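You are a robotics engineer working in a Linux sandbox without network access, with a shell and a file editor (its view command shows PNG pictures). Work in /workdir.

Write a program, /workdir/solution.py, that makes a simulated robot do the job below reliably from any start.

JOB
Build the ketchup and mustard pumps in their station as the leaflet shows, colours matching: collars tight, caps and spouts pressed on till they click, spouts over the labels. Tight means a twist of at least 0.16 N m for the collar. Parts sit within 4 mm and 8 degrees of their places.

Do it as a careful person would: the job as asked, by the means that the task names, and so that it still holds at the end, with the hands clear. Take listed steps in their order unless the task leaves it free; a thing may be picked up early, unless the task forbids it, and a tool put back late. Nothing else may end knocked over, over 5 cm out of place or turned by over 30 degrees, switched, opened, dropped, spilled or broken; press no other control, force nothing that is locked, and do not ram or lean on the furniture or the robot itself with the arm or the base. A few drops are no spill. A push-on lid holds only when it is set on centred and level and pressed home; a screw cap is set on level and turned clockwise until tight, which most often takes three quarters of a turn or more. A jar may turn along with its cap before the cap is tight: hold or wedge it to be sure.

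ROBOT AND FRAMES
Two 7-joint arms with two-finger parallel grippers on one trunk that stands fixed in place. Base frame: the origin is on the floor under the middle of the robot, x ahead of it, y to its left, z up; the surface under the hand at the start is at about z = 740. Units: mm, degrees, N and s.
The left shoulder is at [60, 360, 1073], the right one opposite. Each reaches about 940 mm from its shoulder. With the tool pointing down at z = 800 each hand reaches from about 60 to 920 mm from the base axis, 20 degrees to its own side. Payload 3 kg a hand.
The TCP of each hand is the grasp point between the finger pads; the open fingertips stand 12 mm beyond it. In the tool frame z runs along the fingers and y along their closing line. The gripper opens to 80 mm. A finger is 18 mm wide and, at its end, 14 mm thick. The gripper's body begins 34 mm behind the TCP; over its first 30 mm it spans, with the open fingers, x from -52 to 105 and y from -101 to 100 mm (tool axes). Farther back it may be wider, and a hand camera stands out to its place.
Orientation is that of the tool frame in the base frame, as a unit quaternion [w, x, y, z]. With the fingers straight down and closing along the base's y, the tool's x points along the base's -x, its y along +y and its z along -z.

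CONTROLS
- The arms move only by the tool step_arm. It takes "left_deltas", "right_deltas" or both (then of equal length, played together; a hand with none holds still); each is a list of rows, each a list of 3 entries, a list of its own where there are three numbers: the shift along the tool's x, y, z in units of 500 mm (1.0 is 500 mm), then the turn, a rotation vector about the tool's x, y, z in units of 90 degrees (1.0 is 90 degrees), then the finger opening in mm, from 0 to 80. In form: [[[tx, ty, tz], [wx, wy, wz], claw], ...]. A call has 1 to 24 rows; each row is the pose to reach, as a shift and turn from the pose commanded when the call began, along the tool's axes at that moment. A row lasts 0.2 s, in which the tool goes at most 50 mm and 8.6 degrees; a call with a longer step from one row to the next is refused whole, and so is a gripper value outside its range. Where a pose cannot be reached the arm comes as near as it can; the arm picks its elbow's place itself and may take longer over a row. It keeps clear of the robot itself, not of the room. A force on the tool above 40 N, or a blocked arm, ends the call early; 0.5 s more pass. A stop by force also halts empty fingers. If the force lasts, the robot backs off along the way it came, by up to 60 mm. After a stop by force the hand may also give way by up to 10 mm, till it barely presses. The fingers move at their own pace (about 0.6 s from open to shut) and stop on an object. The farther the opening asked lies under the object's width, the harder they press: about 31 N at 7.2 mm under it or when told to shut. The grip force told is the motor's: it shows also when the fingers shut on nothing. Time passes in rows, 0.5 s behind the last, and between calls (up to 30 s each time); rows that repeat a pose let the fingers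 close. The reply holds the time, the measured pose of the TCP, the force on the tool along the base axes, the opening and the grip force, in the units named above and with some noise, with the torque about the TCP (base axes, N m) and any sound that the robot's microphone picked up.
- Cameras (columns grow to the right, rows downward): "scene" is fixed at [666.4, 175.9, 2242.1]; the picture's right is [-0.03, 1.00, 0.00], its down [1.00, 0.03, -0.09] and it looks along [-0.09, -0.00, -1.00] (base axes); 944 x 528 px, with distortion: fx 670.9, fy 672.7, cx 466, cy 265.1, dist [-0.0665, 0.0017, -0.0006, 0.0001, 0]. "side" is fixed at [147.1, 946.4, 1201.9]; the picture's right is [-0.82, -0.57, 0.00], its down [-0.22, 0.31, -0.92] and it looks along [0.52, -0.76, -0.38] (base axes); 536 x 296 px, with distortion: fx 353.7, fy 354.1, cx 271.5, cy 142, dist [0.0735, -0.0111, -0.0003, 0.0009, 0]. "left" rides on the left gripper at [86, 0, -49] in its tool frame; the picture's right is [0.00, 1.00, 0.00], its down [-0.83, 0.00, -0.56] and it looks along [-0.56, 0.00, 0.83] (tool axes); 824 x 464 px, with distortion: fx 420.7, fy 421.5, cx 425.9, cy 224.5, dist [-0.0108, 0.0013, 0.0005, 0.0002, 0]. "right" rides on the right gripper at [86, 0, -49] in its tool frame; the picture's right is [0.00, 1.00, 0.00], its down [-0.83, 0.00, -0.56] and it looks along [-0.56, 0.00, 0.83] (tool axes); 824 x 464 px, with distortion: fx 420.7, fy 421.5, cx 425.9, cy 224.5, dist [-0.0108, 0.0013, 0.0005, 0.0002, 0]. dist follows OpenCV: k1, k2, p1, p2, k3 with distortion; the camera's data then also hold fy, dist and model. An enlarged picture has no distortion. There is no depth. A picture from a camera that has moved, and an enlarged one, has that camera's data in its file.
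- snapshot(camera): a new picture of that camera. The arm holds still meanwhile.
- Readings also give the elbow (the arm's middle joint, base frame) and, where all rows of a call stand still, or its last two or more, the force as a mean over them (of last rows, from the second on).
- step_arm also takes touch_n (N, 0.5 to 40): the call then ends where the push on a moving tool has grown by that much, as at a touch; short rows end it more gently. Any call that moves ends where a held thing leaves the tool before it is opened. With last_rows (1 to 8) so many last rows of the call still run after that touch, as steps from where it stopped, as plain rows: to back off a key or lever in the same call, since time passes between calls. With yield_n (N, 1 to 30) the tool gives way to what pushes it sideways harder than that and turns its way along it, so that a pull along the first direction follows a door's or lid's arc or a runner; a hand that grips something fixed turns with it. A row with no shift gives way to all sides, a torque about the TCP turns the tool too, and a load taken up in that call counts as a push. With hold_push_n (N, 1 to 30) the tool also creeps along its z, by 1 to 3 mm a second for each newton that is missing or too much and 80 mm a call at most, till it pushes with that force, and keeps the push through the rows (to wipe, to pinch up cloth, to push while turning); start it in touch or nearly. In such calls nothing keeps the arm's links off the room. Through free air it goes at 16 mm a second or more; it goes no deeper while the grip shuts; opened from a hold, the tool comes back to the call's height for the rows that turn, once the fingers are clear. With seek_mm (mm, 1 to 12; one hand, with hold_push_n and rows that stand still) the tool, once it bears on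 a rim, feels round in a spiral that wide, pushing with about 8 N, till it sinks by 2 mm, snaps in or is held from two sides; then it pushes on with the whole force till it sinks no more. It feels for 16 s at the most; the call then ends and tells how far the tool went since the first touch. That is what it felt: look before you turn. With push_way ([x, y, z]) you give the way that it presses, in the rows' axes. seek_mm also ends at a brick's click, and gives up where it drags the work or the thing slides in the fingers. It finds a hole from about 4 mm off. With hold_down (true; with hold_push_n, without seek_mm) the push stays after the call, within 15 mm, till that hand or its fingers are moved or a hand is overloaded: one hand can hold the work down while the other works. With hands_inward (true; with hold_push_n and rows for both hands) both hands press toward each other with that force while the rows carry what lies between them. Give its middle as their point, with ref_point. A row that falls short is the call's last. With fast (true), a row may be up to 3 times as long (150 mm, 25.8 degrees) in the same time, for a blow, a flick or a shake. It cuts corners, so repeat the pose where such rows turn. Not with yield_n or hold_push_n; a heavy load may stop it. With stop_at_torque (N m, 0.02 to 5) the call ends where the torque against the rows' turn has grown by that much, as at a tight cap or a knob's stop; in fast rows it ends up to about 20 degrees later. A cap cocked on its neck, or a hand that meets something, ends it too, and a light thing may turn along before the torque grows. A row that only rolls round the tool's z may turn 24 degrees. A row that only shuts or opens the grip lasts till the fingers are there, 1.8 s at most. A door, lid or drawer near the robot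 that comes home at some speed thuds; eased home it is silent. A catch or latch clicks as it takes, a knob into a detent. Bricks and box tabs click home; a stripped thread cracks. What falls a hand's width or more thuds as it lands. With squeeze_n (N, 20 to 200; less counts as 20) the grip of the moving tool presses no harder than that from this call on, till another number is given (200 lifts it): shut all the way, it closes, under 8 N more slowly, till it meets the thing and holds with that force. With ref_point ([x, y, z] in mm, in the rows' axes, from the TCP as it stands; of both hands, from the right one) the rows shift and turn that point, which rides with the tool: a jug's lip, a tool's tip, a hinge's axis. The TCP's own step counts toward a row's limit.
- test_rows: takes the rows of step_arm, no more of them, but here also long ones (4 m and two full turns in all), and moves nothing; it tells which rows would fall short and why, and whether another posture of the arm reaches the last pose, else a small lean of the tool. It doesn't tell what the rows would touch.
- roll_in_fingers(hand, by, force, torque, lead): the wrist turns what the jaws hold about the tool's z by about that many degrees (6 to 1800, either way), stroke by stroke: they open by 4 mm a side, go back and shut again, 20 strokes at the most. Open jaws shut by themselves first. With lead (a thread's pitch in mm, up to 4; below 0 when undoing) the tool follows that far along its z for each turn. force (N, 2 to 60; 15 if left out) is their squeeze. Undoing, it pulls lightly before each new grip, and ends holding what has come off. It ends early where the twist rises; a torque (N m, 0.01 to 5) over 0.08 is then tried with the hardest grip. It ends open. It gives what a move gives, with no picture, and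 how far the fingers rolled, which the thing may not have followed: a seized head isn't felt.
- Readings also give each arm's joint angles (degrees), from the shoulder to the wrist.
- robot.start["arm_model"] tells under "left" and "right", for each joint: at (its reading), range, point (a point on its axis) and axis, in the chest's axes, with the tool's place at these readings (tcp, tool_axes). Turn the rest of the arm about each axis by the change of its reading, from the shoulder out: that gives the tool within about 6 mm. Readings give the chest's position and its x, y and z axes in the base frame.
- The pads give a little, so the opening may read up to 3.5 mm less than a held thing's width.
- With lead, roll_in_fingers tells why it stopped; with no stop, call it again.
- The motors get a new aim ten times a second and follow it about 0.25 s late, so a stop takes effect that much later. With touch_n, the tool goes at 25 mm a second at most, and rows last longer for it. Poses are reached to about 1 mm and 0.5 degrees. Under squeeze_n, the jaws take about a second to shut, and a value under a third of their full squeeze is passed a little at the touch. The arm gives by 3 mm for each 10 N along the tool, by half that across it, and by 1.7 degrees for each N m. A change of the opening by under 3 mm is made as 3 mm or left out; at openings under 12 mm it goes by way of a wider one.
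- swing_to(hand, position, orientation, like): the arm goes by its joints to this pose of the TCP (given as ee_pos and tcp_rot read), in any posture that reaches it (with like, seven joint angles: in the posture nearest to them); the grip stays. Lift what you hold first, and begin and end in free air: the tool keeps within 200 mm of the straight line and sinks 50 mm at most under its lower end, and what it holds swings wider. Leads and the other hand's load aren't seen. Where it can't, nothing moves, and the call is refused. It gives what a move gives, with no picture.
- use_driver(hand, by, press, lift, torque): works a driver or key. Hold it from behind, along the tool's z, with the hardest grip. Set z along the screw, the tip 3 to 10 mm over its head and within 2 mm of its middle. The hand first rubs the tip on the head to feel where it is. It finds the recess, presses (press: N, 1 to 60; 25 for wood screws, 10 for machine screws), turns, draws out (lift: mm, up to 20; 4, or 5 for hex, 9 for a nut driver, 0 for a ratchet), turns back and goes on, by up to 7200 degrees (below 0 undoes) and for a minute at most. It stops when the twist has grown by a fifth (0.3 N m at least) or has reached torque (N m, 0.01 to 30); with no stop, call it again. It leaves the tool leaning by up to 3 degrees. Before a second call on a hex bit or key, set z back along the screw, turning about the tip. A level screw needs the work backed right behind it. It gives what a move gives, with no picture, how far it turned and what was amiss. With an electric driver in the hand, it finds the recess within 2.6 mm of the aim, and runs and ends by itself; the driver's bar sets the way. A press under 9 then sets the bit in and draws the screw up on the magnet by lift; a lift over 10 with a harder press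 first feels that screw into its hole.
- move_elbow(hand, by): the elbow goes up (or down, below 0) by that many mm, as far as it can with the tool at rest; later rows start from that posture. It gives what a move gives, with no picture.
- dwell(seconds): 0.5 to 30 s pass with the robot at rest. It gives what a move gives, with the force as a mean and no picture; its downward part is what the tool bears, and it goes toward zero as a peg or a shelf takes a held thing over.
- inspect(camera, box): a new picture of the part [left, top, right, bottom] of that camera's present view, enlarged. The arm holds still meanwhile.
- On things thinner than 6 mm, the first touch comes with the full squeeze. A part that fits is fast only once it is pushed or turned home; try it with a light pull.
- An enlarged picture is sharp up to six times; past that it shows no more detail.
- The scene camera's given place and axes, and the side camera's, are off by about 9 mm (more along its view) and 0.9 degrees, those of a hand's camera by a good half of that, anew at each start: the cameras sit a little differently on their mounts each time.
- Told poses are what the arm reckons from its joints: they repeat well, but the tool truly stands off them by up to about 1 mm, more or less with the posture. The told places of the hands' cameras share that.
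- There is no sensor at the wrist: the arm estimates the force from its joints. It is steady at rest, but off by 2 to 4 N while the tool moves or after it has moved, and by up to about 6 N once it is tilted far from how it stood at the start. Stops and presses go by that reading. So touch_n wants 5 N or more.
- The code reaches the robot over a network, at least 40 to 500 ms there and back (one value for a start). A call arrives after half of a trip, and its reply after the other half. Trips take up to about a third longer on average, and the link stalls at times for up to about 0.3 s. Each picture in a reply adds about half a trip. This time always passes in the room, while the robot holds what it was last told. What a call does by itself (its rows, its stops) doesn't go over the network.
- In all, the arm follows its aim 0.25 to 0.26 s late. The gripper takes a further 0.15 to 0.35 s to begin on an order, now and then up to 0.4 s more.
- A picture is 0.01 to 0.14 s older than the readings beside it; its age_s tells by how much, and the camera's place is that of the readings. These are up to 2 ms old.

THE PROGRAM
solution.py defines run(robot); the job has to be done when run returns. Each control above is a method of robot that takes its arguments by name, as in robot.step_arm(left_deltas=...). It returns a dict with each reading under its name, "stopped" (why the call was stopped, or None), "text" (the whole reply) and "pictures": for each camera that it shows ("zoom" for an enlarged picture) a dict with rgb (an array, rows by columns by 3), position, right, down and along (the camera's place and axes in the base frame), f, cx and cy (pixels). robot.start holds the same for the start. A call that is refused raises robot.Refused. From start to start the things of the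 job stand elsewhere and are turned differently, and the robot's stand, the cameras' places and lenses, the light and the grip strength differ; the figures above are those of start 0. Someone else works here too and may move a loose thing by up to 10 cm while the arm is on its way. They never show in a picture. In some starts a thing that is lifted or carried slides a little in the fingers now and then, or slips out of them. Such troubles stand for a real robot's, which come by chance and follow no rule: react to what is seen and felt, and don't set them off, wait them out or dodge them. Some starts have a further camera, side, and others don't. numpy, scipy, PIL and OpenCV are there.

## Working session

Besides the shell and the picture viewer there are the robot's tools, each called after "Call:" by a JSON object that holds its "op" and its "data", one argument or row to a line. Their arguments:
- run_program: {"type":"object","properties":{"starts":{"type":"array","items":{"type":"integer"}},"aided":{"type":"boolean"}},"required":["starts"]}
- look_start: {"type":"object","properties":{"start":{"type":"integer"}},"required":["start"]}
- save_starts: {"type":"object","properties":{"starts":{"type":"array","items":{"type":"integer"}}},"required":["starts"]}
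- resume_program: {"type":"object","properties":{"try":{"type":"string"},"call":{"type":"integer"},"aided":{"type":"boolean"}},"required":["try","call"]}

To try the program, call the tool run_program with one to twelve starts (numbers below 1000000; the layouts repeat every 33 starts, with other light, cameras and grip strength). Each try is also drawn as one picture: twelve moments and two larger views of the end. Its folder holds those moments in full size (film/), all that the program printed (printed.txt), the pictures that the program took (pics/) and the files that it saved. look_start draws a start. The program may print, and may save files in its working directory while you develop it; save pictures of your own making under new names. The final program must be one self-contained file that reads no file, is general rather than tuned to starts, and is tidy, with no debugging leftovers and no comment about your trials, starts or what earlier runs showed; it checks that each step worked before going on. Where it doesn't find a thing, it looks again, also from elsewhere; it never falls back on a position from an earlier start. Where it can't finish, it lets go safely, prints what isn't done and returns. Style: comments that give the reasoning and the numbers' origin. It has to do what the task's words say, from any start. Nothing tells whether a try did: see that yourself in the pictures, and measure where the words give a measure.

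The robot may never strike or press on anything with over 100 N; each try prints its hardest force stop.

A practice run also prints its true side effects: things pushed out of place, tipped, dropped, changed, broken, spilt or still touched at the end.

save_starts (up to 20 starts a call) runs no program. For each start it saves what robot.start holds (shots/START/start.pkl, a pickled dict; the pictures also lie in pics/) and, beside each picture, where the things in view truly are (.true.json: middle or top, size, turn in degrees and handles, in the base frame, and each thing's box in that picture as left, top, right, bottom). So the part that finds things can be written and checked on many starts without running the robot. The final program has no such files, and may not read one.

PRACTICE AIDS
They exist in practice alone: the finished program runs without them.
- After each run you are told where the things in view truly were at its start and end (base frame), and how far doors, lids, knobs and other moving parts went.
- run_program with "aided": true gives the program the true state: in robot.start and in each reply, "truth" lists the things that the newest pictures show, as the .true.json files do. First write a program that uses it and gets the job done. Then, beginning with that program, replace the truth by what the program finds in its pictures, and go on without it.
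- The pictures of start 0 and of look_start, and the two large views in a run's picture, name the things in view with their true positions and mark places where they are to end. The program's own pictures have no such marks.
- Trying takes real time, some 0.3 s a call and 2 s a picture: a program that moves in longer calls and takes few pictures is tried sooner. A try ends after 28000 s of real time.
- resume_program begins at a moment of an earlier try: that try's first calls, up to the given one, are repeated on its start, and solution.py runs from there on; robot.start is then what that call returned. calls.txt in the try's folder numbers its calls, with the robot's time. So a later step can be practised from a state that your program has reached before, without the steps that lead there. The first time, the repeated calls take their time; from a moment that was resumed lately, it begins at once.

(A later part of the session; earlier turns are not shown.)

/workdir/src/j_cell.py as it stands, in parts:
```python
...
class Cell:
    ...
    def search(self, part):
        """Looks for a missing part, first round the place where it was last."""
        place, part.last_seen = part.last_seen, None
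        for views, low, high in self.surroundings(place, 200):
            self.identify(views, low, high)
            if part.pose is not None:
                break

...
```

Call:
{"op": "run_program", "data": {
  "starts": [100,112,118,119,120,121,123,124,127,128],
  "aided": true
}}

```text
start 100: the program ran to its end; ended at 821 s after 498 calls; force stops 0; side effects: none; picture: runs/038_start100/film.png
truly, at the start (base frame, mm): sauce station middle [697.0, 55.0, 787.0], turned 96.0 degrees; pump body middle [862.0, 394.0, 783.0], turned 105.0 degrees; valve ball middle [543.0, 172.0, 747.0], turned -119.0 degrees; valve ball middle [479.0, 170.0, 747.0], turned -68.0 degrees; spring middle [671.0, 222.0, 759.0], turned 175.0 degrees; plunger middle [575.0, 352.0, 785.0], turned -101.0 degrees; pump body middle [738.0, -294.0, 807.0], turned -90.0 degrees; valve ball middle [497.0, -255.0, 747.0], turned -161.0 degrees; valve ball middle [701.0, -386.0, 747.0], turned 96.0 degrees; spring middle [482.0, -72.0, 775.0], turned 80.0 degrees; plunger middle [734.0, -206.0, 785.0], turned 95.0 degrees; collar middle [574.0, 44.0, 749.0], turned 106.0 degrees; plunger cap middle [527.0, 230.0, 756.0], turned 160.0 degrees; spout middle [513.0, 451.0, 760.0], turned -77.0 degrees; collar middle [678.0, -195.0, 757.0], turned -65.0 degrees; plunger cap middle [479.0, -119.0, 751.0], turned -2.0 degrees
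truly, at the end (base frame, mm): sauce station middle [697.0, 55.0, 787.0], turned 96.0 degrees; pump body middle [704.0, -10.0, 806.0], turned 96.0 degrees; valve ball middle [688.0, -11.0, 763.0], turned -173.0 degrees; valve ball middle [479.0, 170.0, 747.0], turned -68.0 degrees; spring middle [688.0, -10.0, 796.0], turned 175.0 degrees; plunger middle [687.0, -11.0, 869.0], turned 83.0 degrees; pump body middle [689.0, 121.0, 806.0], turned 96.0 degrees; valve ball middle [497.0, -255.0, 747.0], turned -161.0 degrees; spring middle [673.0, 121.0, 796.0], turned 86.0 degrees; plunger middle [672.0, 119.0, 869.0], turned 12.0 degrees; collar middle [197.0, 24.0, 55.0], turned 84.0 degrees; plunger cap middle [527.0, 230.0, 756.0], turned 160.0 degrees; spout middle [513.0, 451.0, 760.0], turned -77.0 degrees; collar middle [678.0, -195.0, 757.0], turned -65.0 degrees; plunger cap middle [479.0, -119.0, 751.0], turned -2.0 degrees; spout middle [527.0, -398.0, 752.0], turned -86.0 degrees
red pump's body: the red body isn't where it was
red pump's plunger: the red plunger slipped out of the left hand
red pump's plunger: the red plunger lies otherwise than it seemed from afar
red pump's collar: the red collar slipped out of the left hand
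red pump's collar: the red collar is nowhere to be seen
red pump's collar: the red collar is nowhere to be seen
cut short in dev

start 112: the program ran to its end; ended at 1153 s after 624 calls; force stops 0; side effects: none; picture: runs/038_start112/film.png
truly, at the start (base frame, mm): sauce station middle [728.0, 102.0, 787.0], turned -82.0 degrees; pump body middle [823.0, 457.0, 807.0], turned -93.0 degrees; valve ball middle [612.0, 25.0, 747.0], turned -63.0 degrees; valve ball middle [528.0, 139.0, 747.0], turned 46.0 degrees; spring middle [529.0, 364.0, 775.0], turned 178.0 degrees; plunger middle [876.0, 59.0, 777.0], turned 52.0 degrees; pump body middle [805.0, -288.0, 807.0], turned -87.0 degrees; valve ball middle [651.0, -263.0, 755.0], turned 7.0 degrees; valve ball middle [574.0, 114.0, 747.0], turned -155.0 degrees; spring middle [631.0, -329.0, 783.0], turned 107.0 degrees; plunger middle [608.0, -60.0, 749.0], turned -5.0 degrees; collar middle [596.0, 226.0, 749.0], turned 140.0 degrees; plunger cap middle [733.0, 365.0, 759.0], turned 99.0 degrees; spout middle [699.0, 535.0, 756.0], turned 56.0 degrees; collar middle [783.0, -146.0, 757.0], turned -143.0 degrees; plunger cap middle [547.0, 64.0, 751.0], turned 6.0 degrees
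truly, at the end (base frame, mm): sauce station middle [728.0, 102.0, 787.0], turned -82.0 degrees; pump body middle [719.0, 167.0, 806.0], turned -81.0 degrees; valve ball middle [704.0, 33.0, 847.0], turned 138.0 degrees; valve ball middle [735.0, 169.0, 763.0], turned 173.0 degrees; spring middle [736.0, 170.0, 796.0], turned 176.0 degrees; plunger middle [735.0, 169.0, 869.0], turned -103.0 degrees; pump body middle [737.0, 37.0, 806.0], turned -82.0 degrees; valve ball middle [686.0, 162.0, 847.0], turned 49.0 degrees; spring middle [754.0, 40.0, 796.0], turned 78.0 degrees; plunger middle [753.0, 39.0, 869.0], turned 22.0 degrees; collar middle [735.0, 169.0, 853.0], turned -175.0 degrees; plunger cap middle [735.0, 169.0, 906.0], turned 85.0 degrees; spout middle [660.0, 158.0, 870.0], turned -81.0 degrees; collar middle [753.0, 39.0, 853.0], turned -113.0 degrees; plunger cap middle [753.0, 39.0, 906.0], turned -5.0 degrees; spout middle [678.0, 29.0, 870.0], turned -83.0 degrees
Both pumps are built.

start 118: the program ran to its end; ended at 1159 s after 629 calls; force stops 0; side effects: none; picture: runs/038_start118/film.png
truly, at the start (base frame, mm): sauce station middle [715.0, -66.0, 787.0], turned -90.0 degrees; pump body middle [774.0, 331.0, 807.0], turned -91.0 degrees; valve ball middle [801.0, 250.0, 755.0], turned 33.0 degrees; valve ball middle [574.0, -158.0, 747.0], turned 40.0 degrees; spring middle [811.0, -28.0, 775.0], turned -114.0 degrees; plunger middle [838.0, 19.0, 777.0], turned -174.0 degrees; pump body middle [774.0, -397.0, 807.0], turned -89.0 degrees; valve ball middle [658.0, -371.0, 755.0], turned 104.0 degrees; valve ball middle [688.0, -328.0, 755.0], turned -126.0 degrees; spring middle [815.0, -143.0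, 775.0], turned -75.0 degrees; plunger middle [522.0, -256.0, 777.0], turned 166.0 degrees; collar middle [567.0, -65.0, 749.0], turned 51.0 degrees; plunger cap middle [538.0, 66.0, 751.0], turned 55.0 degrees; spout middle [542.0, 339.0, 754.0], turned -172.0 degrees; collar middle [890.0, -333.0, 749.0], turned -177.0 degrees; plunger cap middle [535.0, -352.0, 751.0], turned 178.0 degrees
truly, at the end (base frame, mm): sauce station middle [715.0, -66.0, 787.0], turned -91.0 degrees; pump body middle [716.0, 0.0, 806.0], turned -91.0 degrees; plunger middle [732.0, -1.0, 869.0], turned -131.0 degrees; pump body middle [715.0, -133.0, 806.0], turned -90.0 degrees; plunger middle [731.0, -133.0, 869.0], turned -144.0 degrees; collar middle [732.0, -1.0, 853.0], turned 55.0 degrees; plunger cap middle [732.0, -1.0, 906.0], turned 58.0 degrees; spout middle [656.0, 1.0, 870.0], turned -91.0 degrees; collar middle [731.0, -133.0, 853.0], turned -164.0 degrees; plunger cap middle [731.0, -133.0, 906.0], turned 3.0 degrees; spout middle [655.0, -133.0, 870.0], turned -91.0 degrees
red pump's body: the steel spring slipped out of the right hand
Both pumps are built.

start 119: the program ran to its end; ended at 1463 s after 775 calls; force stops 0; side effects: none; picture: runs/038_start119/film.png
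truly, at the start (base frame, mm): sauce station middle [703.0, 22.0, 787.0], turned -92.0 degrees; pump body middle [770.0, 345.0, 807.0], turned -90.0 degrees; valve ball middle [690.0, 378.0, 755.0], turned 19.0 degrees; valve ball middle [610.0, 63.0, 747.0], turned 98.0 degrees; spring middle [887.0, 27.0, 775.0], turned 94.0 degrees; plunger middle [823.0, 218.0, 785.0], turned -52.0 degrees; pump body middle [747.0, -367.0, 807.0], turned -89.0 degrees; valve ball middle [808.0, -68.0, 747.0], turned -12.0 degrees; valve ball middle [834.0, -111.0, 747.0], turned 38.0 degrees; spring middle [554.0, -102.0, 775.0], turned 23.0 degrees; plunger middle [548.0, 32.0, 777.0], turned -123.0 degrees; collar middle [559.0, 199.0, 757.0], turned 15.0 degrees; plunger cap middle [583.0, 371.0, 759.0], turned -135.0 degrees; spout middle [686.0, 483.0, 752.0], turned 70.0 degrees; collar middle [865.0, -55.0, 749.0], turned 140.0 degrees; plunger cap middle [639.0, -277.0, 759.0], turned -110.0 degrees
truly, at the end (base frame, mm): sauce station middle [704.0, 22.0, 787.0], turned -92.0 degrees; pump body middle [707.0, 87.0, 806.0], turned -92.0 degrees; valve ball middle [723.0, 86.0, 763.0], turned 29.0 degrees; spring middle [724.0, 86.0, 796.0], turned -13.0 degrees; plunger middle [723.0, 86.0, 869.0], turned -127.0 degrees; pump body middle [702.0, -45.0, 806.0], turned -92.0 degrees; spring middle [719.0, -46.0, 796.0], turned 21.0 degrees; plunger middle [718.0, -46.0, 869.0], turned -129.0 degrees; collar middle [723.0, 86.0, 853.0], turned -72.0 degrees; plunger cap middle [723.0, 86.0, 906.0], turned 100.0 degrees; spout middle [647.0, 89.0, 870.0], turned -92.0 degrees; collar middle [718.0, -46.0, 853.0], turned 55.0 degrees; plunger cap middle [718.0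, -46.0, 906.0], turned -85.0 degrees; spout middle [642.0, -44.0, 870.0], turned -89.0 degrees
Both pumps are built.

start 120: the program ran to its end; ended at 1289 s after 694 calls; force stops 0; side effects: none; picture: runs/038_start120/film.png
truly, at the start (base frame, mm): sauce station middle [681.0, -80.0, 787.0], turned 3.0 degrees; pump body middle [771.0, 340.0, 807.0], turned -90.0 degrees; valve ball middle [562.0, 48.0, 747.0], turned 170.0 degrees; valve ball middle [623.0, 55.0, 747.0], turned -130.0 degrees; spring middle [597.0, 107.0, 775.0], turned 34.0 degrees; plunger middle [688.0, 112.0, 777.0], turned -145.0 degrees; pump body middle [818.0, -432.0, 807.0], turned -82.0 degrees; valve ball middle [778.0, -325.0, 755.0], turned 94.0 degrees; valve ball middle [720.0, -285.0, 755.0], turned -148.0 degrees; spring middle [640.0, -198.0, 775.0], turned 74.0 degrees; plunger middle [623.0, -371.0, 785.0], turned -75.0 degrees; collar middle [848.0, 221.0, 754.0], turned -171.0 degrees; plunger cap middle [677.0, 39.0, 751.0], turned -48.0 degrees; spout middle [563.0, 374.0, 760.0], turned 34.0 degrees; collar middle [543.0, -311.0, 749.0], turned 7.0 degrees; plunger cap middle [879.0, -302.0, 756.0], turned -151.0 degrees
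truly, at the end (base frame, mm): sauce station middle [681.0, -80.0, 787.0], turned 3.0 degrees; pump body middle [616.0, -82.0, 806.0], turned 3.0 degrees; valve ball middle [616.0, -116.0, 847.0], turned 177.0 degrees; spring middle [615.0, -66.0, 796.0], turned 37.0 degrees; plunger middle [615.0, -66.0, 869.0], turned -141.0 degrees; pump body middle [747.0, -76.0, 806.0], turned 3.0 degrees; valve ball middle [747.0, -60.0, 763.0], turned 130.0 degrees; valve ball middle [749.0, -110.0, 847.0], turned 140.0 degrees; spring middle [746.0, -59.0, 796.0], turned -24.0 degrees; plunger middle [747.0, -60.0, 869.0], turned -76.0 degrees; collar middle [615.0, -66.0, 853.0], turned 57.0 degrees; plunger cap middle [615.0, -66.0, 906.0], turned 19.0 degrees; spout middle [620.0, -141.0, 870.0], turned 6.0 degrees; collar middle [747.0, -60.0, 853.0], turned 4.0 degrees; plunger cap middle [747.0, -60.0, 906.0], turned -140.0 degrees; spout middle [750.0, -136.0, 870.0], turned 2.0 degrees
yellow pump's spout: the yellow spout has to be taken anew
Both pumps are built.

start 121: the program ran to its end; ended at 1160 s after 616 calls; force stops 0; side effects: none; picture: runs/038_start121/film.png
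truly, at the start (base frame, mm): sauce station middle [712.0, 14.0, 787.0], turned -90.0 degrees; pump body middle [604.0, 499.0, 779.0], turned 13.0 degrees; valve ball middle [547.0, -139.0, 747.0], turned 81.0 degrees; valve ball middle [508.0, 344.0, 747.0], turned 142.0 degrees; spring middle [870.0, 160.0, 775.0], turned 24.0 degrees; plunger middle [683.0, 224.0, 785.0], turned -16.0 degrees; pump body middle [810.0, -355.0, 807.0], turned -92.0 degrees; spring middle [862.0, 27.0, 775.0], turned -160.0 degrees; plunger middle [874.0, -200.0, 785.0], turned -72.0 degrees; collar middle [569.0, 24.0, 749.0], turned -84.0 degrees; plunger cap middle [721.0, 314.0, 759.0], turned -48.0 degrees; spout middle [564.0, 162.0, 752.0], turned 106.0 degrees; collar middle [743.0, -257.0, 757.0], turned 160.0 degrees; plunger cap middle [595.0, -46.0, 751.0], turned -99.0 degrees; spout middle [660.0, -437.0, 757.0], turned 13.0 degrees; draining board middle [699.0, 345.0, 788.0], turned -82.0 degrees
truly, at the end (base frame, mm): sauce station middle [713.0, 14.0, 787.0], turned -90.0 degrees; pump body middle [713.0, 79.0, 806.0], turned -90.0 degrees; valve ball middle [729.0, 79.0, 763.0], turned -177.0 degrees; spring middle [731.0, 79.0, 796.0], turned 41.0 degrees; plunger middle [729.0, 79.0, 869.0], turned 34.0 degrees; pump body middle [713.0, -52.0, 806.0], turned -90.0 degrees; spring middle [730.0, -52.0, 796.0], turned 96.0 degrees; plunger middle [730.0, -51.0, 869.0], turned -102.0 degrees; collar middle [729.0, 79.0, 853.0], turned -75.0 degrees; plunger cap middle [729.0, 79.0, 906.0], turned 34.0 degrees; spout middle [654.0, 79.0, 870.0], turned -90.0 degrees; collar middle [729.0, -52.0, 853.0], turned 68.0 degrees; plunger cap middle [730.0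, -51.0, 906.0], turned -94.0 degrees; spout middle [653.0, -52.0, 870.0], turned -89.0 degrees
Both pumps are built.

start 123: the program ran to its end; ended at 1657 s after 833 calls; force stops 1, the hardest at 40 N; side effects: none; picture: runs/038_start123/film.png
truly, at the start (base frame, mm): sauce station middle [704.0, 162.0, 787.0], turned -88.0 degrees; pump body middle [770.0, 495.0, 807.0], turned -90.0 degrees; valve ball middle [560.0, 244.0, 747.0], turned 77.0 degrees; valve ball middle [686.0, 562.0, 755.0], turned -45.0 degrees; spring middle [808.0, 108.0, 775.0], turned 148.0 degrees; plunger middle [717.0, 329.0, 785.0], turned 40.0 degrees; pump body middle [770.0, -195.0, 807.0], turned -90.0 degrees; valve ball middle [600.0, 263.0, 747.0], turned 79.0 degrees; valve ball middle [877.0, -112.0, 747.0], turned -143.0 degrees; spring middle [593.0, 85.0, 775.0], turned -167.0 degrees; plunger middle [591.0, 180.0, 777.0], turned 0.0 degrees; collar middle [519.0, 402.0, 749.0], turned -113.0 degrees; plunger cap middle [935.0, 474.0, 751.0], turned 69.0 degrees; spout middle [837.0, 373.0, 757.0], turned 20.0 degrees; collar middle [608.0, -316.0, 749.0], turned 127.0 degrees; plunger cap middle [554.0, 24.0, 751.0], turned 179.0 degrees
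truly, at the end (base frame, mm): sauce station middle [704.0, 162.0, 787.0], turned -88.0 degrees; pump body middle [701.0, 228.0, 806.0], turned -87.0 degrees; valve ball middle [723.0, 96.0, 763.0], turned 120.0 degrees; valve ball middle [717.0, 229.0, 763.0], turned 82.0 degrees; plunger middle [717.0, 229.0, 869.0], turned 98.0 degrees; pump body middle [707.0, 95.0, 806.0], turned -88.0 degrees; valve ball middle [668.0, 226.0, 847.0], turned -54.0 degrees; spring middle [724.0, 96.0, 796.0], turned -164.0 degrees; plunger middle [723.0, 96.0, 869.0], turned 7.0 degrees; collar middle [717.0, 229.0, 853.0], turned -102.0 degrees; plunger cap middle [717.0, 229.0, 906.0], turned -143.0 degrees; spout middle [642.0, 225.0, 870.0], turned -87.0 degrees; collar middle [723.0, 96.0, 853.0], turned 63.0 degrees; plunger cap middle [723.0, 96.0, 906.0], turned -174.0 degrees; spout middle [647.0, 92.0, 870.0], turned -87.0 degrees
yellow pump's body: the right hand got no hold of the steel ball
yellow pump's body: the right hand got no hold of the steel ball
red pump's collar: the left arm met something
red pump's collar: the red collar isn't where it was
Both pumps are built.

start 124: the program ran to its end; ended at 1244 s after 645 calls; force stops 0; side effects: none; picture: runs/038_start124/film.png
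truly, at the start (base frame, mm): sauce station middle [670.0, 50.0, 787.0], turned -90.0 degrees; pump body middle [834.0, 377.0, 777.0], turned -105.0 degrees; valve ball middle [788.0, 534.0, 747.0], turned 44.0 degrees; valve ball middle [754.0, 96.0, 747.0], turned 28.0 degrees; spring middle [609.0, 441.0, 783.0], turned 127.0 degrees; plunger middle [542.0, 409.0, 785.0], turned 112.0 degrees; pump body middle [717.0, -283.0, 807.0], turned -89.0 degrees; valve ball middle [556.0, -53.0, 747.0], turned -38.0 degrees; valve ball middle [456.0, -112.0, 747.0], turned 146.0 degrees; spring middle [786.0, -32.0, 775.0], turned -163.0 degrees; plunger middle [858.0, -260.0, 777.0], turned 3.0 degrees; collar middle [695.0, 218.0, 755.0], turned 79.0 degrees; plunger cap middle [569.0, 514.0, 751.0], turned -88.0 degrees; spout middle [548.0, 121.0, 752.0], turned -151.0 degrees; collar middle [680.0, -125.0, 757.0], turned -70.0 degrees; plunger cap middle [790.0, -178.0, 756.0], turned -17.0 degrees
truly, at the end (base frame, mm): sauce station middle [670.0, 50.0, 787.0], turned -90.0 degrees; pump body middle [671.0, 115.0, 806.0], turned -90.0 degrees; valve ball middle [687.0, 115.0, 763.0], turned 129.0 degrees; spring middle [688.0, 113.0, 796.0], turned 154.0 degrees; plunger middle [687.0, 115.0, 869.0], turned 115.0 degrees; pump body middle [671.0, -16.0, 806.0], turned -90.0 degrees; valve ball middle [687.0, -16.0, 763.0], turned 145.0 degrees; spring middle [688.0, -17.0, 796.0], turned -164.0 degrees; plunger middle [687.0, -17.0, 869.0], turned 3.0 degrees; collar middle [687.0, 115.0, 853.0], turned 31.0 degrees; plunger cap middle [687.0, 115.0, 906.0], turned -83.0 degrees; spout middle [612.0, 114.0, 870.0], turned -89.0 degrees; collar middle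 [687.0, -16.0, 853.0], turned -40.0 degrees; plunger cap middle [687.0, -17.0, 906.0], turned -30.0 degrees; spout middle [611.0, -16.0, 870.0], turned -91.0 degrees
Both pumps are built.

start 127: the program ran to its end; ended at 1218 s after 657 calls; force stops 0; side effects: none; picture: runs/038_start127/film.png
truly, at the start (base frame, mm): sauce station middle [702.0, 123.0, 787.0], turned -85.0 degrees; pump body middle [720.0, 445.0, 807.0], turned -90.0 degrees; valve ball middle [857.0, 476.0, 747.0], turned 3.0 degrees; valve ball middle [799.0, 457.0, 747.0], turned 127.0 degrees; spring middle [876.0, 350.0, 775.0], turned 169.0 degrees; plunger middle [812.0, 287.0, 777.0], turned -174.0 degrees; pump body middle [742.0, -274.0, 807.0], turned -97.0 degrees; valve ball middle [587.0, -293.0, 755.0], turned -31.0 degrees; valve ball middle [542.0, -54.0, 747.0], turned 145.0 degrees; spring middle [550.0, 143.0, 775.0], turned -116.0 degrees; plunger middle [692.0, -47.0, 777.0], turned -104.0 degrees; collar middle [469.0, 313.0, 749.0], turned 47.0 degrees; plunger cap middle [868.0, 272.0, 751.0], turned -14.0 degrees; spout middle [563.0, 473.0, 760.0], turned 166.0 degrees; collar middle [544.0, -175.0, 757.0], turned -12.0 degrees; plunger cap middle [482.0, -243.0, 751.0], turned -112.0 degrees
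truly, at the end (base frame, mm): sauce station middle [702.0, 123.0, 787.0], turned -85.0 degrees; pump body middle [698.0, 187.0, 806.0], turned -85.0 degrees; spring middle [714.0, 189.0, 796.0], turned 175.0 degrees; pump body middle [708.0, 56.0, 806.0], turned -85.0 degrees; valve ball middle [724.0, 57.0, 763.0], turned -31.0 degrees; valve ball middle [675.0, 53.0, 847.0], turned 20.0 degrees; spring middle [725.0, 58.0, 796.0], turned -104.0 degrees; plunger middle [725.0, 57.0, 869.0], turned -53.0 degrees; collar middle [714.0, 189.0, 853.0], turned 63.0 degrees; plunger cap middle [713.0, 188.0, 906.0], turned 31.0 degrees; spout middle [638.0, 182.0, 870.0], turned -84.0 degrees; collar middle [724.0, 57.0, 853.0], turned 34.0 degrees; plunger cap middle [725.0, 57.0, 906.0], turned -101.0 degrees; spout middle [649.0, 51.0, 870.0], turned -86.0 degrees
Both pumps are built.

start 128: the program ran to its end; ended at 1712 s after 952 calls; force stops 0; side effects: none; picture: runs/038_start128/film.png
truly, at the start (base frame, mm): sauce station middle [720.0, -100.0, 787.0], turned -90.0 degrees; pump body middle [770.0, 245.0, 807.0], turned -90.0 degrees; valve ball middle [842.0, -29.0, 747.0], turned 103.0 degrees; valve ball middle [696.0, 358.0, 747.0], turned -111.0 degrees; spring middle [562.0, 134.0, 783.0], turned 89.0 degrees; plunger middle [603.0, 165.0, 785.0], turned -135.0 degrees; pump body middle [770.0, -445.0, 807.0], turned -90.0 degrees; valve ball middle [812.0, -125.0, 747.0], turned -163.0 degrees; valve ball middle [840.0, -184.0, 747.0], turned -108.0 degrees; spring middle [526.0, -369.0, 775.0], turned 24.0 degrees; plunger middle [556.0, -195.0, 777.0], turned -154.0 degrees; collar middle [582.0, -84.0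, 749.0], turned 131.0 degrees; plunger cap middle [534.0, 201.0, 751.0], turned 128.0 degrees; spout middle [630.0, 366.0, 752.0], turned -32.0 degrees; collar middle [548.0, -426.0, 755.0], turned -22.0 degrees; plunger cap middle [618.0, -186.0, 751.0], turned -22.0 degrees
truly, at the end (base frame, mm): sauce station middle [720.0, -100.0, 787.0], turned -90.0 degrees; pump body middle [721.0, -35.0, 806.0], turned -90.0 degrees; valve ball middle [737.0, -35.0, 763.0], turned -175.0 degrees; spring middle [738.0, -35.0, 796.0], turned 91.0 degrees; plunger middle [738.0, -35.0, 869.0], turned -139.0 degrees; pump body middle [721.0, -166.0, 806.0], turned -90.0 degrees; spring middle [739.0, -166.0, 796.0], turned 17.0 degrees; plunger middle [738.0, -167.0, 869.0], turned -152.0 degrees; collar middle [737.0, -35.0, 853.0], turned 69.0 degrees; plunger cap middle [738.0, -35.0, 906.0], turned 117.0 degrees; spout middle [662.0, -35.0, 870.0], turned -90.0 degrees; collar middle [737.0, -166.0, 853.0], turned 4.0 degrees; plunger cap middle [738.0, -167.0, 906.0], turned -69.0 degrees; spout middle [662.0, -167.0, 870.0], turned -88.0 degrees
red pump's collar: the red collar slipped out of the right hand
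yellow pump's spout: the yellow spout slipped out of the right hand
Both pumps are built.
```

```bash
cd /workdir; N=$(grep -n "collar slipped" runs/038_start100/log.txt | head -1 | cut -d: -f1); sed -n "$((N-10)),$((N+4))p" runs/038_start100/log.txt | cut -c1-250; echo; N=$(grep -n "met something" runs/038_start123/log.txt | head -1 | cut -d: -f1); sed -n "$((N-8)),$((N+22))p" runs/038_start123/log.txt | cut -c1-220 | grep -v dwell; cat tmp/tr.py
```

```text
[318 559s] right step_arm [ 613.1   72.4 1039.8] F [-0.8  1.4  0.3] M [-28.   5.  -6.] gap 18.4 
[319 563s] right swing_to [ 339.8 -399.8 1119.2] F [-0.3  1.1  1.3] M [-20.  13.  -2.] gap 18.4 
[320 566s] left swing_to [ 573.4   42.3 1040.1] F [-2.2 -1.2 -0.9] M [15. -7. 15.] gap 39.1 
[321 567s] left step_arm [574.5  44.3 818.9] F [ 0.2 -0.9 -2.6] M [26.  3. 14.] gap 51.2 
[322 568s] left dwell [574.6  44.6 819.1] F [ 0.1 -0.9 -2.9] M [21.  2. 13.] gap 51.2 
[323 568s] confirm red collar [574.   43.5 738.9] 0.84 moved [ 0.3 -0.4  1.1] ERR [-0.1 -0.5  1.1] tilt 0/0
[324 572s] left step_arm [574.2  43.  762.9] F [ 0.8 -0.6 -0.3] M [25.  6. 14.] gap 51.2 
[325 573s] left step_arm [574.1  43.1 762.5] F [ 0.6 -1.1 -1.5] M [35. 14.  2.] gap 39.8 
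[326 576s] left step_arm [ 573.8   44.  1040.5] F [ 0.4  0.7 -0.9] M [ 1. 12.  2.] gap 37.1 
[327 577s] left swing_to [ 621.2   24.1 1044.7] F [ 1.9 -1.9 -2.8] M [23. 29. 10.] gap 0.0 stopped (left hand): the held thing left the tool; the commanded pose is now the measured one heard: thud
[327 577s] PRINT red pump's collar: the red collar slipped out of the left hand
[328 578s] left step_arm [ 620.2   26.1 1046.1] F [ 0.8  1.6 -1.5] M [-11.  15.   2.] gap 8.0  heard: thud
[329 579s] left step_arm [ 621.8   28.8 1124.7] F [ 0.3  1.4 -0.6] M [-12.   8.  11.] gap 8.0 
[330 583s] left swing_to [ 581.2 -122.6 1040.4] F [-0.4  0.1 -0.4] M [8. 5. 4.] gap 8.0 
[331 584s] left dwell [ 581.3 -122.2 1040.4] F [-0.3  0.4 -0.4] M [2. 7. 4.] gap 8.0 

[379 752s] PICK red collar left cost 1.0 lean 8 rel 0 [ 0.  0. 23.] 42 0.8
[380 754s] left step_arm [ 711.6  102.4 1039. ] F [-0.1 -0.4 -0.1] M [12.  5.  0.] gap 17.9 
[381 757s] left swing_to [ 522.3  412.  1039.7] F [0.2 0.6 1.3] M [16.  5.  4.] gap 17.9 
[382 759s] left step_arm [522.3 410.8 820.4] F [-0.6  0.2  0.9] M [20.  9.  8.] gap 50.9 
[384 760s] confirm red collar [517.4 401.1 742. ] 0.66 moved [0.1 0.4 0.9] ERR [ 1.1  0.1 -1.9] tilt 8/0
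[385 764s] left step_arm [518.8 404.9 765.9] F [-0.8  0.3  1.7] M [ 3. -7.  9.] gap 50.9 
[386 765s] left step_arm [518.9 404.8 766.4] F [-0.8  0.2  1.7] M [ 4. 14.  2.] gap 38.1 stopped in row 1 (left hand): the force on the tool passed its limit at 40 N (the readings are from after the stop); the commanded 
[386 765s] PRINT red pump's collar: the left arm met something
[387 766s] left step_arm [518.9 404.6 766.8] F [-1.2 -0.3  1.7] M [ 3. 11.  0.] gap 47.0  stops so far: 1, the hardest at 40 N
[388 768s] left step_arm [524.9 414.7 845.3] F [-0.4  0.2 -1. ] M [  5.   4. -23.] gap 47.0  stops so far: 1, the hardest at 40 N
[389 770s] left step_arm [ 525.3  415.1 1040.5] F [0.2 0.5 1. ] M [-2.  3. -7.] gap 47.0  stops so far: 1, the hardest at 40 N
[389 770s] PICK red collar left cost 1.0 lean 8 rel 0 [ 0.  0. 23.] 42 0.8
[390 773s] left swing_to [ 522.8  412.4 1040.3] F [-0.3  0.5 -0.6] M [ 6. -1. 17.] gap 47.0  stops so far: 1, the hardest at 40 N
[391 775s] left step_arm [522.  411.2 820.7] F [0. 0. 1.] M [ 6. -3.  9.] gap 50.9  stops so far: 1, the hardest at 40 N
[393 776s] confirm red collar [516.  401.7 742.4] 0.35 moved [1.2 0.8 0.5] ERR [-1.5  0.4 -2.5] tilt 8/0
[393 776s] PRINT red pump's collar: the red collar isn't where it was
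[394 779s] left step_arm [ 521.7  412.2 1040.2] F [-0.7  0.1 -0.4] M [8. 4. 0.] gap 50.9  stops so far: 1, the hardest at 40 N
[395 782s] left swing_to [ 480.   258.5 1039.9] F [0.5 0.7 1.3] M [12. 23. -2.] gap 50.9  stops so far: 1, the hardest at 40 N
[398 786s] left swing_to [ 373.6  365.1 1039.9] F [ 0.1 -1.3  1.3] M [25.  1.  1.] gap 50.9  stops so far: 1, the hardest at 40 N
[401 790s] left swing_to [ 411.9  508.7 1040.6] F [-0.4  0.1 -0.1] M [14.  4. -2.] gap 50.9  stops so far: 1, the hardest at 40 N
[404 794s] left swing_to [ 556.8  547.9 1040.1] F [-0.7 -1.2  0.3] M [20. -7. 10.] gap 50.9  stops so far: 1, the hardest at 40 N
[407 798s] left swing_to [ 662.2  442.1 1039.9] F [-1.1  1.4  1. ] M [-18.  10.  -5.] gap 50.9  stops so far: 1, the hardest at 40 N
[410 802s] left swing_to [588.5 338.8 867. ] F [-0.3  2.7  0.5] M [  9.  -1. -10.] gap 50.9  stops so far: 1, the hardest at 40 N
[411 804s] left swing_to [ 624.1  298.8 1040.1] F [-0.2  0.1  0.1] M [15.  5. -2.] gap 50.9  stops so far: 1, the hardest at 40 N
import sys; sys.path.insert(0,'/workdir')
import dev,numpy as np
f,a,b,name=sys.argv[1],int(sys.argv[2]),int(sys.argv[3]),sys.argv[4]; near=np.array(eval(sys.argv[5])) if len(sys.argv)>5 else None
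rec=dev.records('/workdir/runs/'+f); last=None; out=[]
for k in range(a,min(b+1,len(rec))):
    r=rec[k][2]
    if isinstance(r,str): continue
    C=[t for t in r.get('truth',[]) if name in t['name']]
    if near is not None and C: C=[min(C,key=lambda t:np.linalg.norm(t['centre'][:len(near)]-near))]
    s=' '.join(f"{[int(v) for v in t['centre']]} y{t.get('yaw')} t{t.get('tilt')}" for t in C)
    if s and s!=last: out.append(f'{k}:{s}'); last=s
print(' | '.join(out))
```

```bash
cd /workdir; cat > tmp/slips.py <<'E'
import re,glob
for f in sorted(glob.glob('runs/03[0-9]_start*/log.txt')):
    L=[l.rstrip() for l in open(f)]
    for i,l in enumerate(L):
        if 'PRINT' in l and 'slipped' in l:
            part=re.search(r'the (\w+ \w+) slipped',l).group(1)
            j=max(k for k in range(i) if 'PICK' in L[k] or 'HANDOVER' in L[k])
            calls=[x for x in L[j:i] if re.search(r'(step_arm|swing_to)',x) and not x.startswith('refused')]
            sh=max([k for k,x in enumerate(calls) if k and float(re.search(r'gap ([\d.]+)',x).group(1))<float(re.search(r'gap ([\d.]+)',calls[k-1]).group(1))-4 and k<len(calls)-1] or [0])
            pos=lambda x:re.search(r'\[\s*([-\d.]+)\s+([-\d.]+)\s+([-\d.]+)\s*\] F',x).groups()
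            fnd=next((x for x in L[i:] if 'found '+part in x),'')
            m=re.search(r'found \w+ \w+ (\[[^]]*\]) (\[[^]]*\])',fnd)
            print(f[5:-8],part,re.search(r'lean \d+|rel \d+',L[j]).group(0),'| grasp',*[round(float(v)) for v in pos(calls[sh])],'| +%d'%(len(calls)-1-sh),calls[-1].split()[3],*[round(float(v)) for v in pos(calls[-1])],'row '+re.search(r'row (\d+)',calls[-1]).group(1) if 'row' in calls[-1] else '','| found',m.group(1) if m else None)
E
python tmp/slips.py
```

```text
030_start9 red cap lean 0 | grasp 499 195 754 | +2 swing_to 586 175 1054  | found [580.8 155.2 761.5]
031_start15 yellow body lean 0 | grasp 692 -274 857 | +1 step_arm 691 -274 1040 row 5 | found [ 712.  -273.7  839.9]
031_start15 yellow body lean 0 | grasp 729 -274 857 | +3 step_arm 705 -5 1001 row 3 | found [706.4 -17.3 847.6]
031_start15 steel spring lean 15 | grasp 826 103 794 | +1 step_arm 827 104 911 row 4 | found [824.2 104.4 775. ]
031_start4 red cap lean 7 | grasp 740 50 757 | +3 step_arm 526 277 793  | found [536.1 279.2 748.2]
032_start21 red collar lean 35 | grasp 844 215 764 | +4 step_arm 644 -44 973 row 4 | found None
033_start24 red plunger lean 0 | grasp 716 329 810 | +1 step_arm 716 329 999 row 5 | found [694.8 306.6 754.1]
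033_start28 red cap lean 15 | grasp 552 165 756 | +1 step_arm 553 164 866 row 4 | found [560.6 170.2 740.5]
033_start29 steel spring lean 0 | grasp 563 134 798 | +1 step_arm 563 134 926 row 4 | found [563.5 138.2 782.5]
033_start30 yellow body lean 0 | grasp 647 -229 854 | +1 step_arm 647 -229 1040 row 5 | found [ 587.4 -193.1  803. ]
033_start30 red cap lean 0 | grasp 807 412 760 | +2 swing_to 724 311 1041  | found [745.5 469.4 765.3]
033_start4 steel spring lean 0 | grasp 791 440 792 | +4 swing_to 683 129 1042  | found [715.5 117.9 751.2]
036_start39 yellow body lean 0 | grasp 737 -196 857 | +1 step_arm 738 -195 999 row 4 | found [ 734.  -195.2  840.3]
036_start39 yellow spout rel 0 | grasp 638 203 1040 | +2 step_arm 665 -326 919 row 5 | found [ 737.9 -295.9  761.9]
036_start43 steel spring rel 30 | grasp 800 -239 1040 | +1 swing_to 767 -180 1031  | found [ 680.  -183.5  760.4]
038_start100 red plunger lean 0 | grasp 575 353 799 | +2 swing_to 625 252 1103  | found [624.7 267.6 763.1]
038_start100 red collar lean 0 | grasp 574 43 762 | +2 swing_to 621 24 1045  | found None
038_start118 steel spring lean 15 | grasp 808 -27 813 | +2 swing_to 587 105 1038  | found [589.2 108.4 751.2]
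038_start128 red collar lean 0 | grasp 605 -602 762 | +6 step_arm 737 -34 878 row 10 | found None
038_start128 yellow spout rel 15 | grasp 784 -581 916 | +0 step_arm 784 -581 916 row 5 | found [ 804.5 -599.2  762.4]
```

```bash
cd /workdir; cat > tmp/slides.py <<'E'
import re,glob,collections,numpy as np
E=collections.defaultdict(list); C=[]
for f in sorted(glob.glob('runs/03[1-9]_start*/log.txt')):
    L=[l.rstrip() for l in open(f)]
    for i,l in enumerate(L):
        m=re.search(r'carried (\w+) (\w+) ERR \[([^]]*)\] tilt (\d+)/(\w+)',l)
        if m:
            e=np.array(m.group(3).split(),float)
            if np.abs(e).max()<30: E[m.group(2)].append((e,f[5:-8],m.group(4),m.group(5)))
        m=re.search(r'PICK \w+ (collar|cap) .* lean (\d+) rel (\d+) \[([^]]*)\]',l)
        if m:
            g=[(float(x.group(1)),float(x.group(2))) for x in (re.search(r'step_arm \[.* ([\d.]+)\s*\] F.*gap ([\d.]+)',y) for y in L[i:i+12]) if x]
            k=next((k for k in range(2,len(g)-1) if g[k][1]<g[k-1][1]-5 and abs(g[k][0]-g[k-1][0])<3),None)
            if k: C.append((m.group(1),int(m.group(3)),float(m.group(4).split()[2]),g[k][1],g[k+1][1],f[5:-8]))
for k,v in E.items():
    e=np.array([x[0] for x in v]); print(k,len(v),'median',np.median(np.abs(e),0),'big:',[(x[1][1:3]+'_'+x[1][9:],*np.round(x[0]).astype(int).tolist()) for x in v if np.abs(x[0]).max()>3][:14])
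for kind in 'collar','cap':
    D=collections.defaultdict(list)
    for c in C:
        if c[0]==kind: D[c[1],round(c[2])].append(c[3:])
    for k in sorted(D): v=np.array([x[:2] for x in D[k]]); print(kind,k,len(v),'gap mean/min',v[:,0].mean().round(1),v[:,0].min(),'after lift',np.sort(v[:,1]-v[:,0]).round(1)[:4])
E
python tmp/slides.py | cut -c1-420
```

```text
body 98 median [0.6 0.5 0.9] big: [('31_1', -3, 1, -3), ('31_8', 3, 1, -4), ('32_22', 1, -1, -4)]
ball 177 median [0.5 0.5 0.4] big: [('31_18', 5, 0, 0), ('33_29', 3, 0, 1)]
spring 95 median [0.7 0.5 0.3] big: [('36_43', -4, 0, 1)]
plunger 93 median [0.5 0.4 1.3] big: [('31_9', -1, 1, -3)]
collar 88 median [0.6 0.5 0.5] big: [('31_11', -2, 0, 3), ('32_27', -2, -1, 4), ('38_128', -1, -1, -4)]
cap 88 median [0.5 0.5 0.5] big: [('33_28', -4, 0, -13), ('33_28', -4, 0, -11)]
spout 50 median [0.6  0.45 0.7 ] big: [('31_9', -1, -4, -1), ('36_36', 0, -3, 0)]
collar (0, 13) 3 gap mean/min 40.9 40.8 after lift [0. 0. 0.]
collar (0, 23) 57 gap mean/min 40.2 38.1 after lift [-2.7 -0.3  0.   0. ]
collar (15, 16) 1 gap mean/min 40.6 40.6 after lift [0.]
collar (15, 21) 1 gap mean/min 40.5 40.5 after lift [0.]
collar (15, 23) 20 gap mean/min 40.2 39.3 after lift [-1.1  0.   0.   0. ]
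collar (15, 24) 4 gap mean/min 39.8 39.5 after lift [0. 0. 0. 0.]
collar (26, 24) 1 gap mean/min 40.3 40.3 after lift [0.]
collar (30, 18) 1 gap mean/min 41.0 41.0 after lift [0.]
collar (30, 22) 2 gap mean/min 40.1 39.4 after lift [0. 0.]
collar (30, 25) 4 gap mean/min 40.2 39.8 after lift [0. 0. 0. 0.]
collar (45, 17) 1 gap mean/min 40.5 40.5 after lift [0.]
collar (45, 18) 3 gap mean/min 40.4 40.0 after lift [0. 0. 0.]
cap (0, 13) 47 gap mean/min 34.9 34.2 after lift [0. 0. 0. 0.]
cap (0, 16) 9 gap mean/min 34.9 34.4 after lift [0. 0. 0. 0.]
cap (10, 14) 1 gap mean/min 34.3 34.3 after lift [0.]
cap (15, 13) 2 gap mean/min 34.6 34.4 after lift [0. 0.]
cap (15, 15) 3 gap mean/min 34.9 34.7 after lift [0. 0. 0.]
cap (15, 16) 24 gap mean/min 34.9 34.5 after lift [-35.1  -0.6  -0.3   0. ]
cap (15, 18) 2 gap mean/min 34.7 34.6 after lift [0. 0.]
cap (15, 24) 1 gap mean/min 35.0 35.0 after lift [0.]
cap (30, 16) 2 gap mean/min 34.6 34.6 after lift [0. 0.]
cap (30, 18) 1 gap mean/min 35.1 35.1 after lift [0.]
cap (34, 20) 1 gap mean/min 34.6 34.6 after lift [0.]
cap (34, 21) 1 gap mean/min 34.6 34.6 after lift [0.]
cap (45, 21) 1 gap mean/min 34.6 34.6 after lift [0.]
cap (105, 2) 1 gap mean/min 34.8 34.8 after lift [0.]
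```

```bash
cd /workdir; cat > tmp/exc.py <<'E'
import re,glob,collections,numpy as np
D=collections.defaultdict(list); P=[]
for f in sorted(glob.glob('runs/03[1-9]_start*/log.txt')):
    L=[l.rstrip() for l in open(f)]
    for i,l in enumerate(L):
        m=re.search(r'carried (\w+) (\w+) ERR',l)
        if m:
            ex=[x.split()[-1] for x in L[i:i+8] if 'excess' in x]
            if ex: D[m.group(2)].append((float(ex[0]),float(ex[-1]),f[6:8]+'_'+f[14:-8]))
for k,v in D.items():
    e=np.array([x[0] for x in v]); print(k,len(v),np.percentile(e,[5,50,95]).round(1),[x for x in v if x[0]>1.6 ][:16])
E
python tmp/exc.py | cut -c1-520; grep -n "collar slipped" -B14 runs/038_start128/log.txt | cut -c1-200 | grep -v dwell
```

```text
body 98 [-1.8 -0.9  1. ] [(2.5, 2.5, '31_1'), (4.4, 0.6, '31_7'), (4.4, 2.7, '32_22'), (4.6, -2.3, '33_24')]
ball 177 [-0.8  0.   0.8] []
spring 95 [-0.6  0.1  1. ] [(29.4, -5.5, '31_1'), (29.7, -11.1, '31_8'), (29.8, -20.0, '32_22'), (29.4, -20.3, '38_121')]
plunger 93 [-1.   1.2  2.6] [(1.9, 1.9, '31_1'), (2.2, 2.2, '31_13'), (1.9, 1.9, '31_15'), (2.0, 2.0, '31_18'), (2.6, 2.6, '31_4'), (2.5, 2.5, '31_7'), (2.9, 2.9, '31_8'), (2.5, 2.5, '31_9'), (2.0, 2.0, '32_19'), (2.7, 2.7, '32_21'), (2.5, 2.5, '32_22'), (2.3, 2.3, '32_24'), (2.2, 2.2, '32_24'), (2.1, 2.1, '32_25'), (2.0, 2.0, '32_26'), (1.7, 1.7, '32_27')]
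collar 88 [-0.6  0.2  1.1] [(2.4, 2.4, '33_30'), (2.5, 2.5, '36_43'), (1.9, 1.9, '38_127'), (3.5, 3.5, '38_128')]
cap 88 [0.1 1.6 4.4] [(2.1, 2.1, '31_1'), (2.6, 2.6, '31_11'), (2.2, 2.2, '31_13'), (1.9, 1.9, '31_15'), (1.9, 1.9, '31_15'), (2.5, 2.5, '31_23'), (5.4, 3.6, '31_8'), (2.0, 2.0, '31_8'), (2.5, 2.5, '31_9'), (1.8, 1.8, '31_9'), (2.4, 2.4, '32_19'), (3.2, 2.9, '32_22'), (5.0, 4.5, '32_22'), (2.0, 2.0, '32_25'), (1.8, 1.8, '32_26'), (1.7, 1.7, '32_26')]
spout 78 [ 1.5  3.3 13.1] [(2.8, 2.8, '31_1'), (3.0, 2.9, '31_1'), (3.4, 3.4, '31_11'), (3.5, 2.7, '31_13'), (3.6, 3.4, '31_13'), (4.2, 4.2, '31_18'), (2.7, 2.7, '31_23'), (2.5, 2.5, '31_23'), (2.6, 2.6, '31_7'), (4.1, 0.3, '31_7'), (3.5, 3.7, '31_8'), (3.9, 3.5, '31_8'), (11.0, 2.3, '31_9'), (12.5, 4.4, '31_9'), (2.9, 2.9, '32_19'), (2.5, 2.5, '32_22')]
460-[466 785s] confirm red collar [ 604.5 -602.3  739.2] 0.85 moved [0.2 0.1 0.8] ERR [-0.3 -0.6  0.8] tilt 0/0
461-[467 788s] right step_arm [ 605.  -601.8  762.5] F [-0.5  0.8  2.3] M [ 3. -9. 14.] gap 51.3 
462-[468 789s] right step_arm [ 604.7 -602.3  762.5] F [0.6 0.9 1.8] M [4. 0. 8.] gap 39.6 
463-[469 792s] right step_arm [ 605.  -601.1 1040.2] F [ 0.1  1.3 -0.6] M [ 0.  6. -6.] gap 39.6 
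464-[470 795s] right swing_to [ 691.2  -57.7 1040. ] F [ 0.3 -0.1  0.5] M [35. -4.  0.] gap 37.2 
465-[471 796s] right step_arm [738.8 -36.  988.9] F [-0.6  1.5  0.2] M [ 9. -5. -4.] gap 37.2 
467-[473 797s] pump red [722.2 -35.3 839.9] 0.84 moved [ 0.8 -0.3  0.3] 0.1 ERR [ 1.3 -0.3  0.4] tilt 0/0 yaw -90/-90.0
468-[473 797s] carried red collar ERR [-0.6 -1.1 -3.8] tilt 0/1
469-[474 798s] right step_arm [739.3 -35.8 939.8] F [0.1 1.1 2.5] M [24. 19.  5.] gap 37.2 
470-[475 801s] right step_arm [739.6 -35.1 881.9] F [-1.  -0.4  8. ] M [ 1. 18. 15.] gap 37.2 
471-[475 801s] excess 3.5
472-[476 812s] right step_arm [737.4 -34.2 877.6] F [-1.2 -0.7  1.1] M [ 13. -14. -10.] gap 36.9 stopped in row 10 (right hand): it sank and bears again, or is held from two sides; the commanded pose 
473:[476 812s] PRINT red pump's collar: the red collar slipped out of the right hand
```

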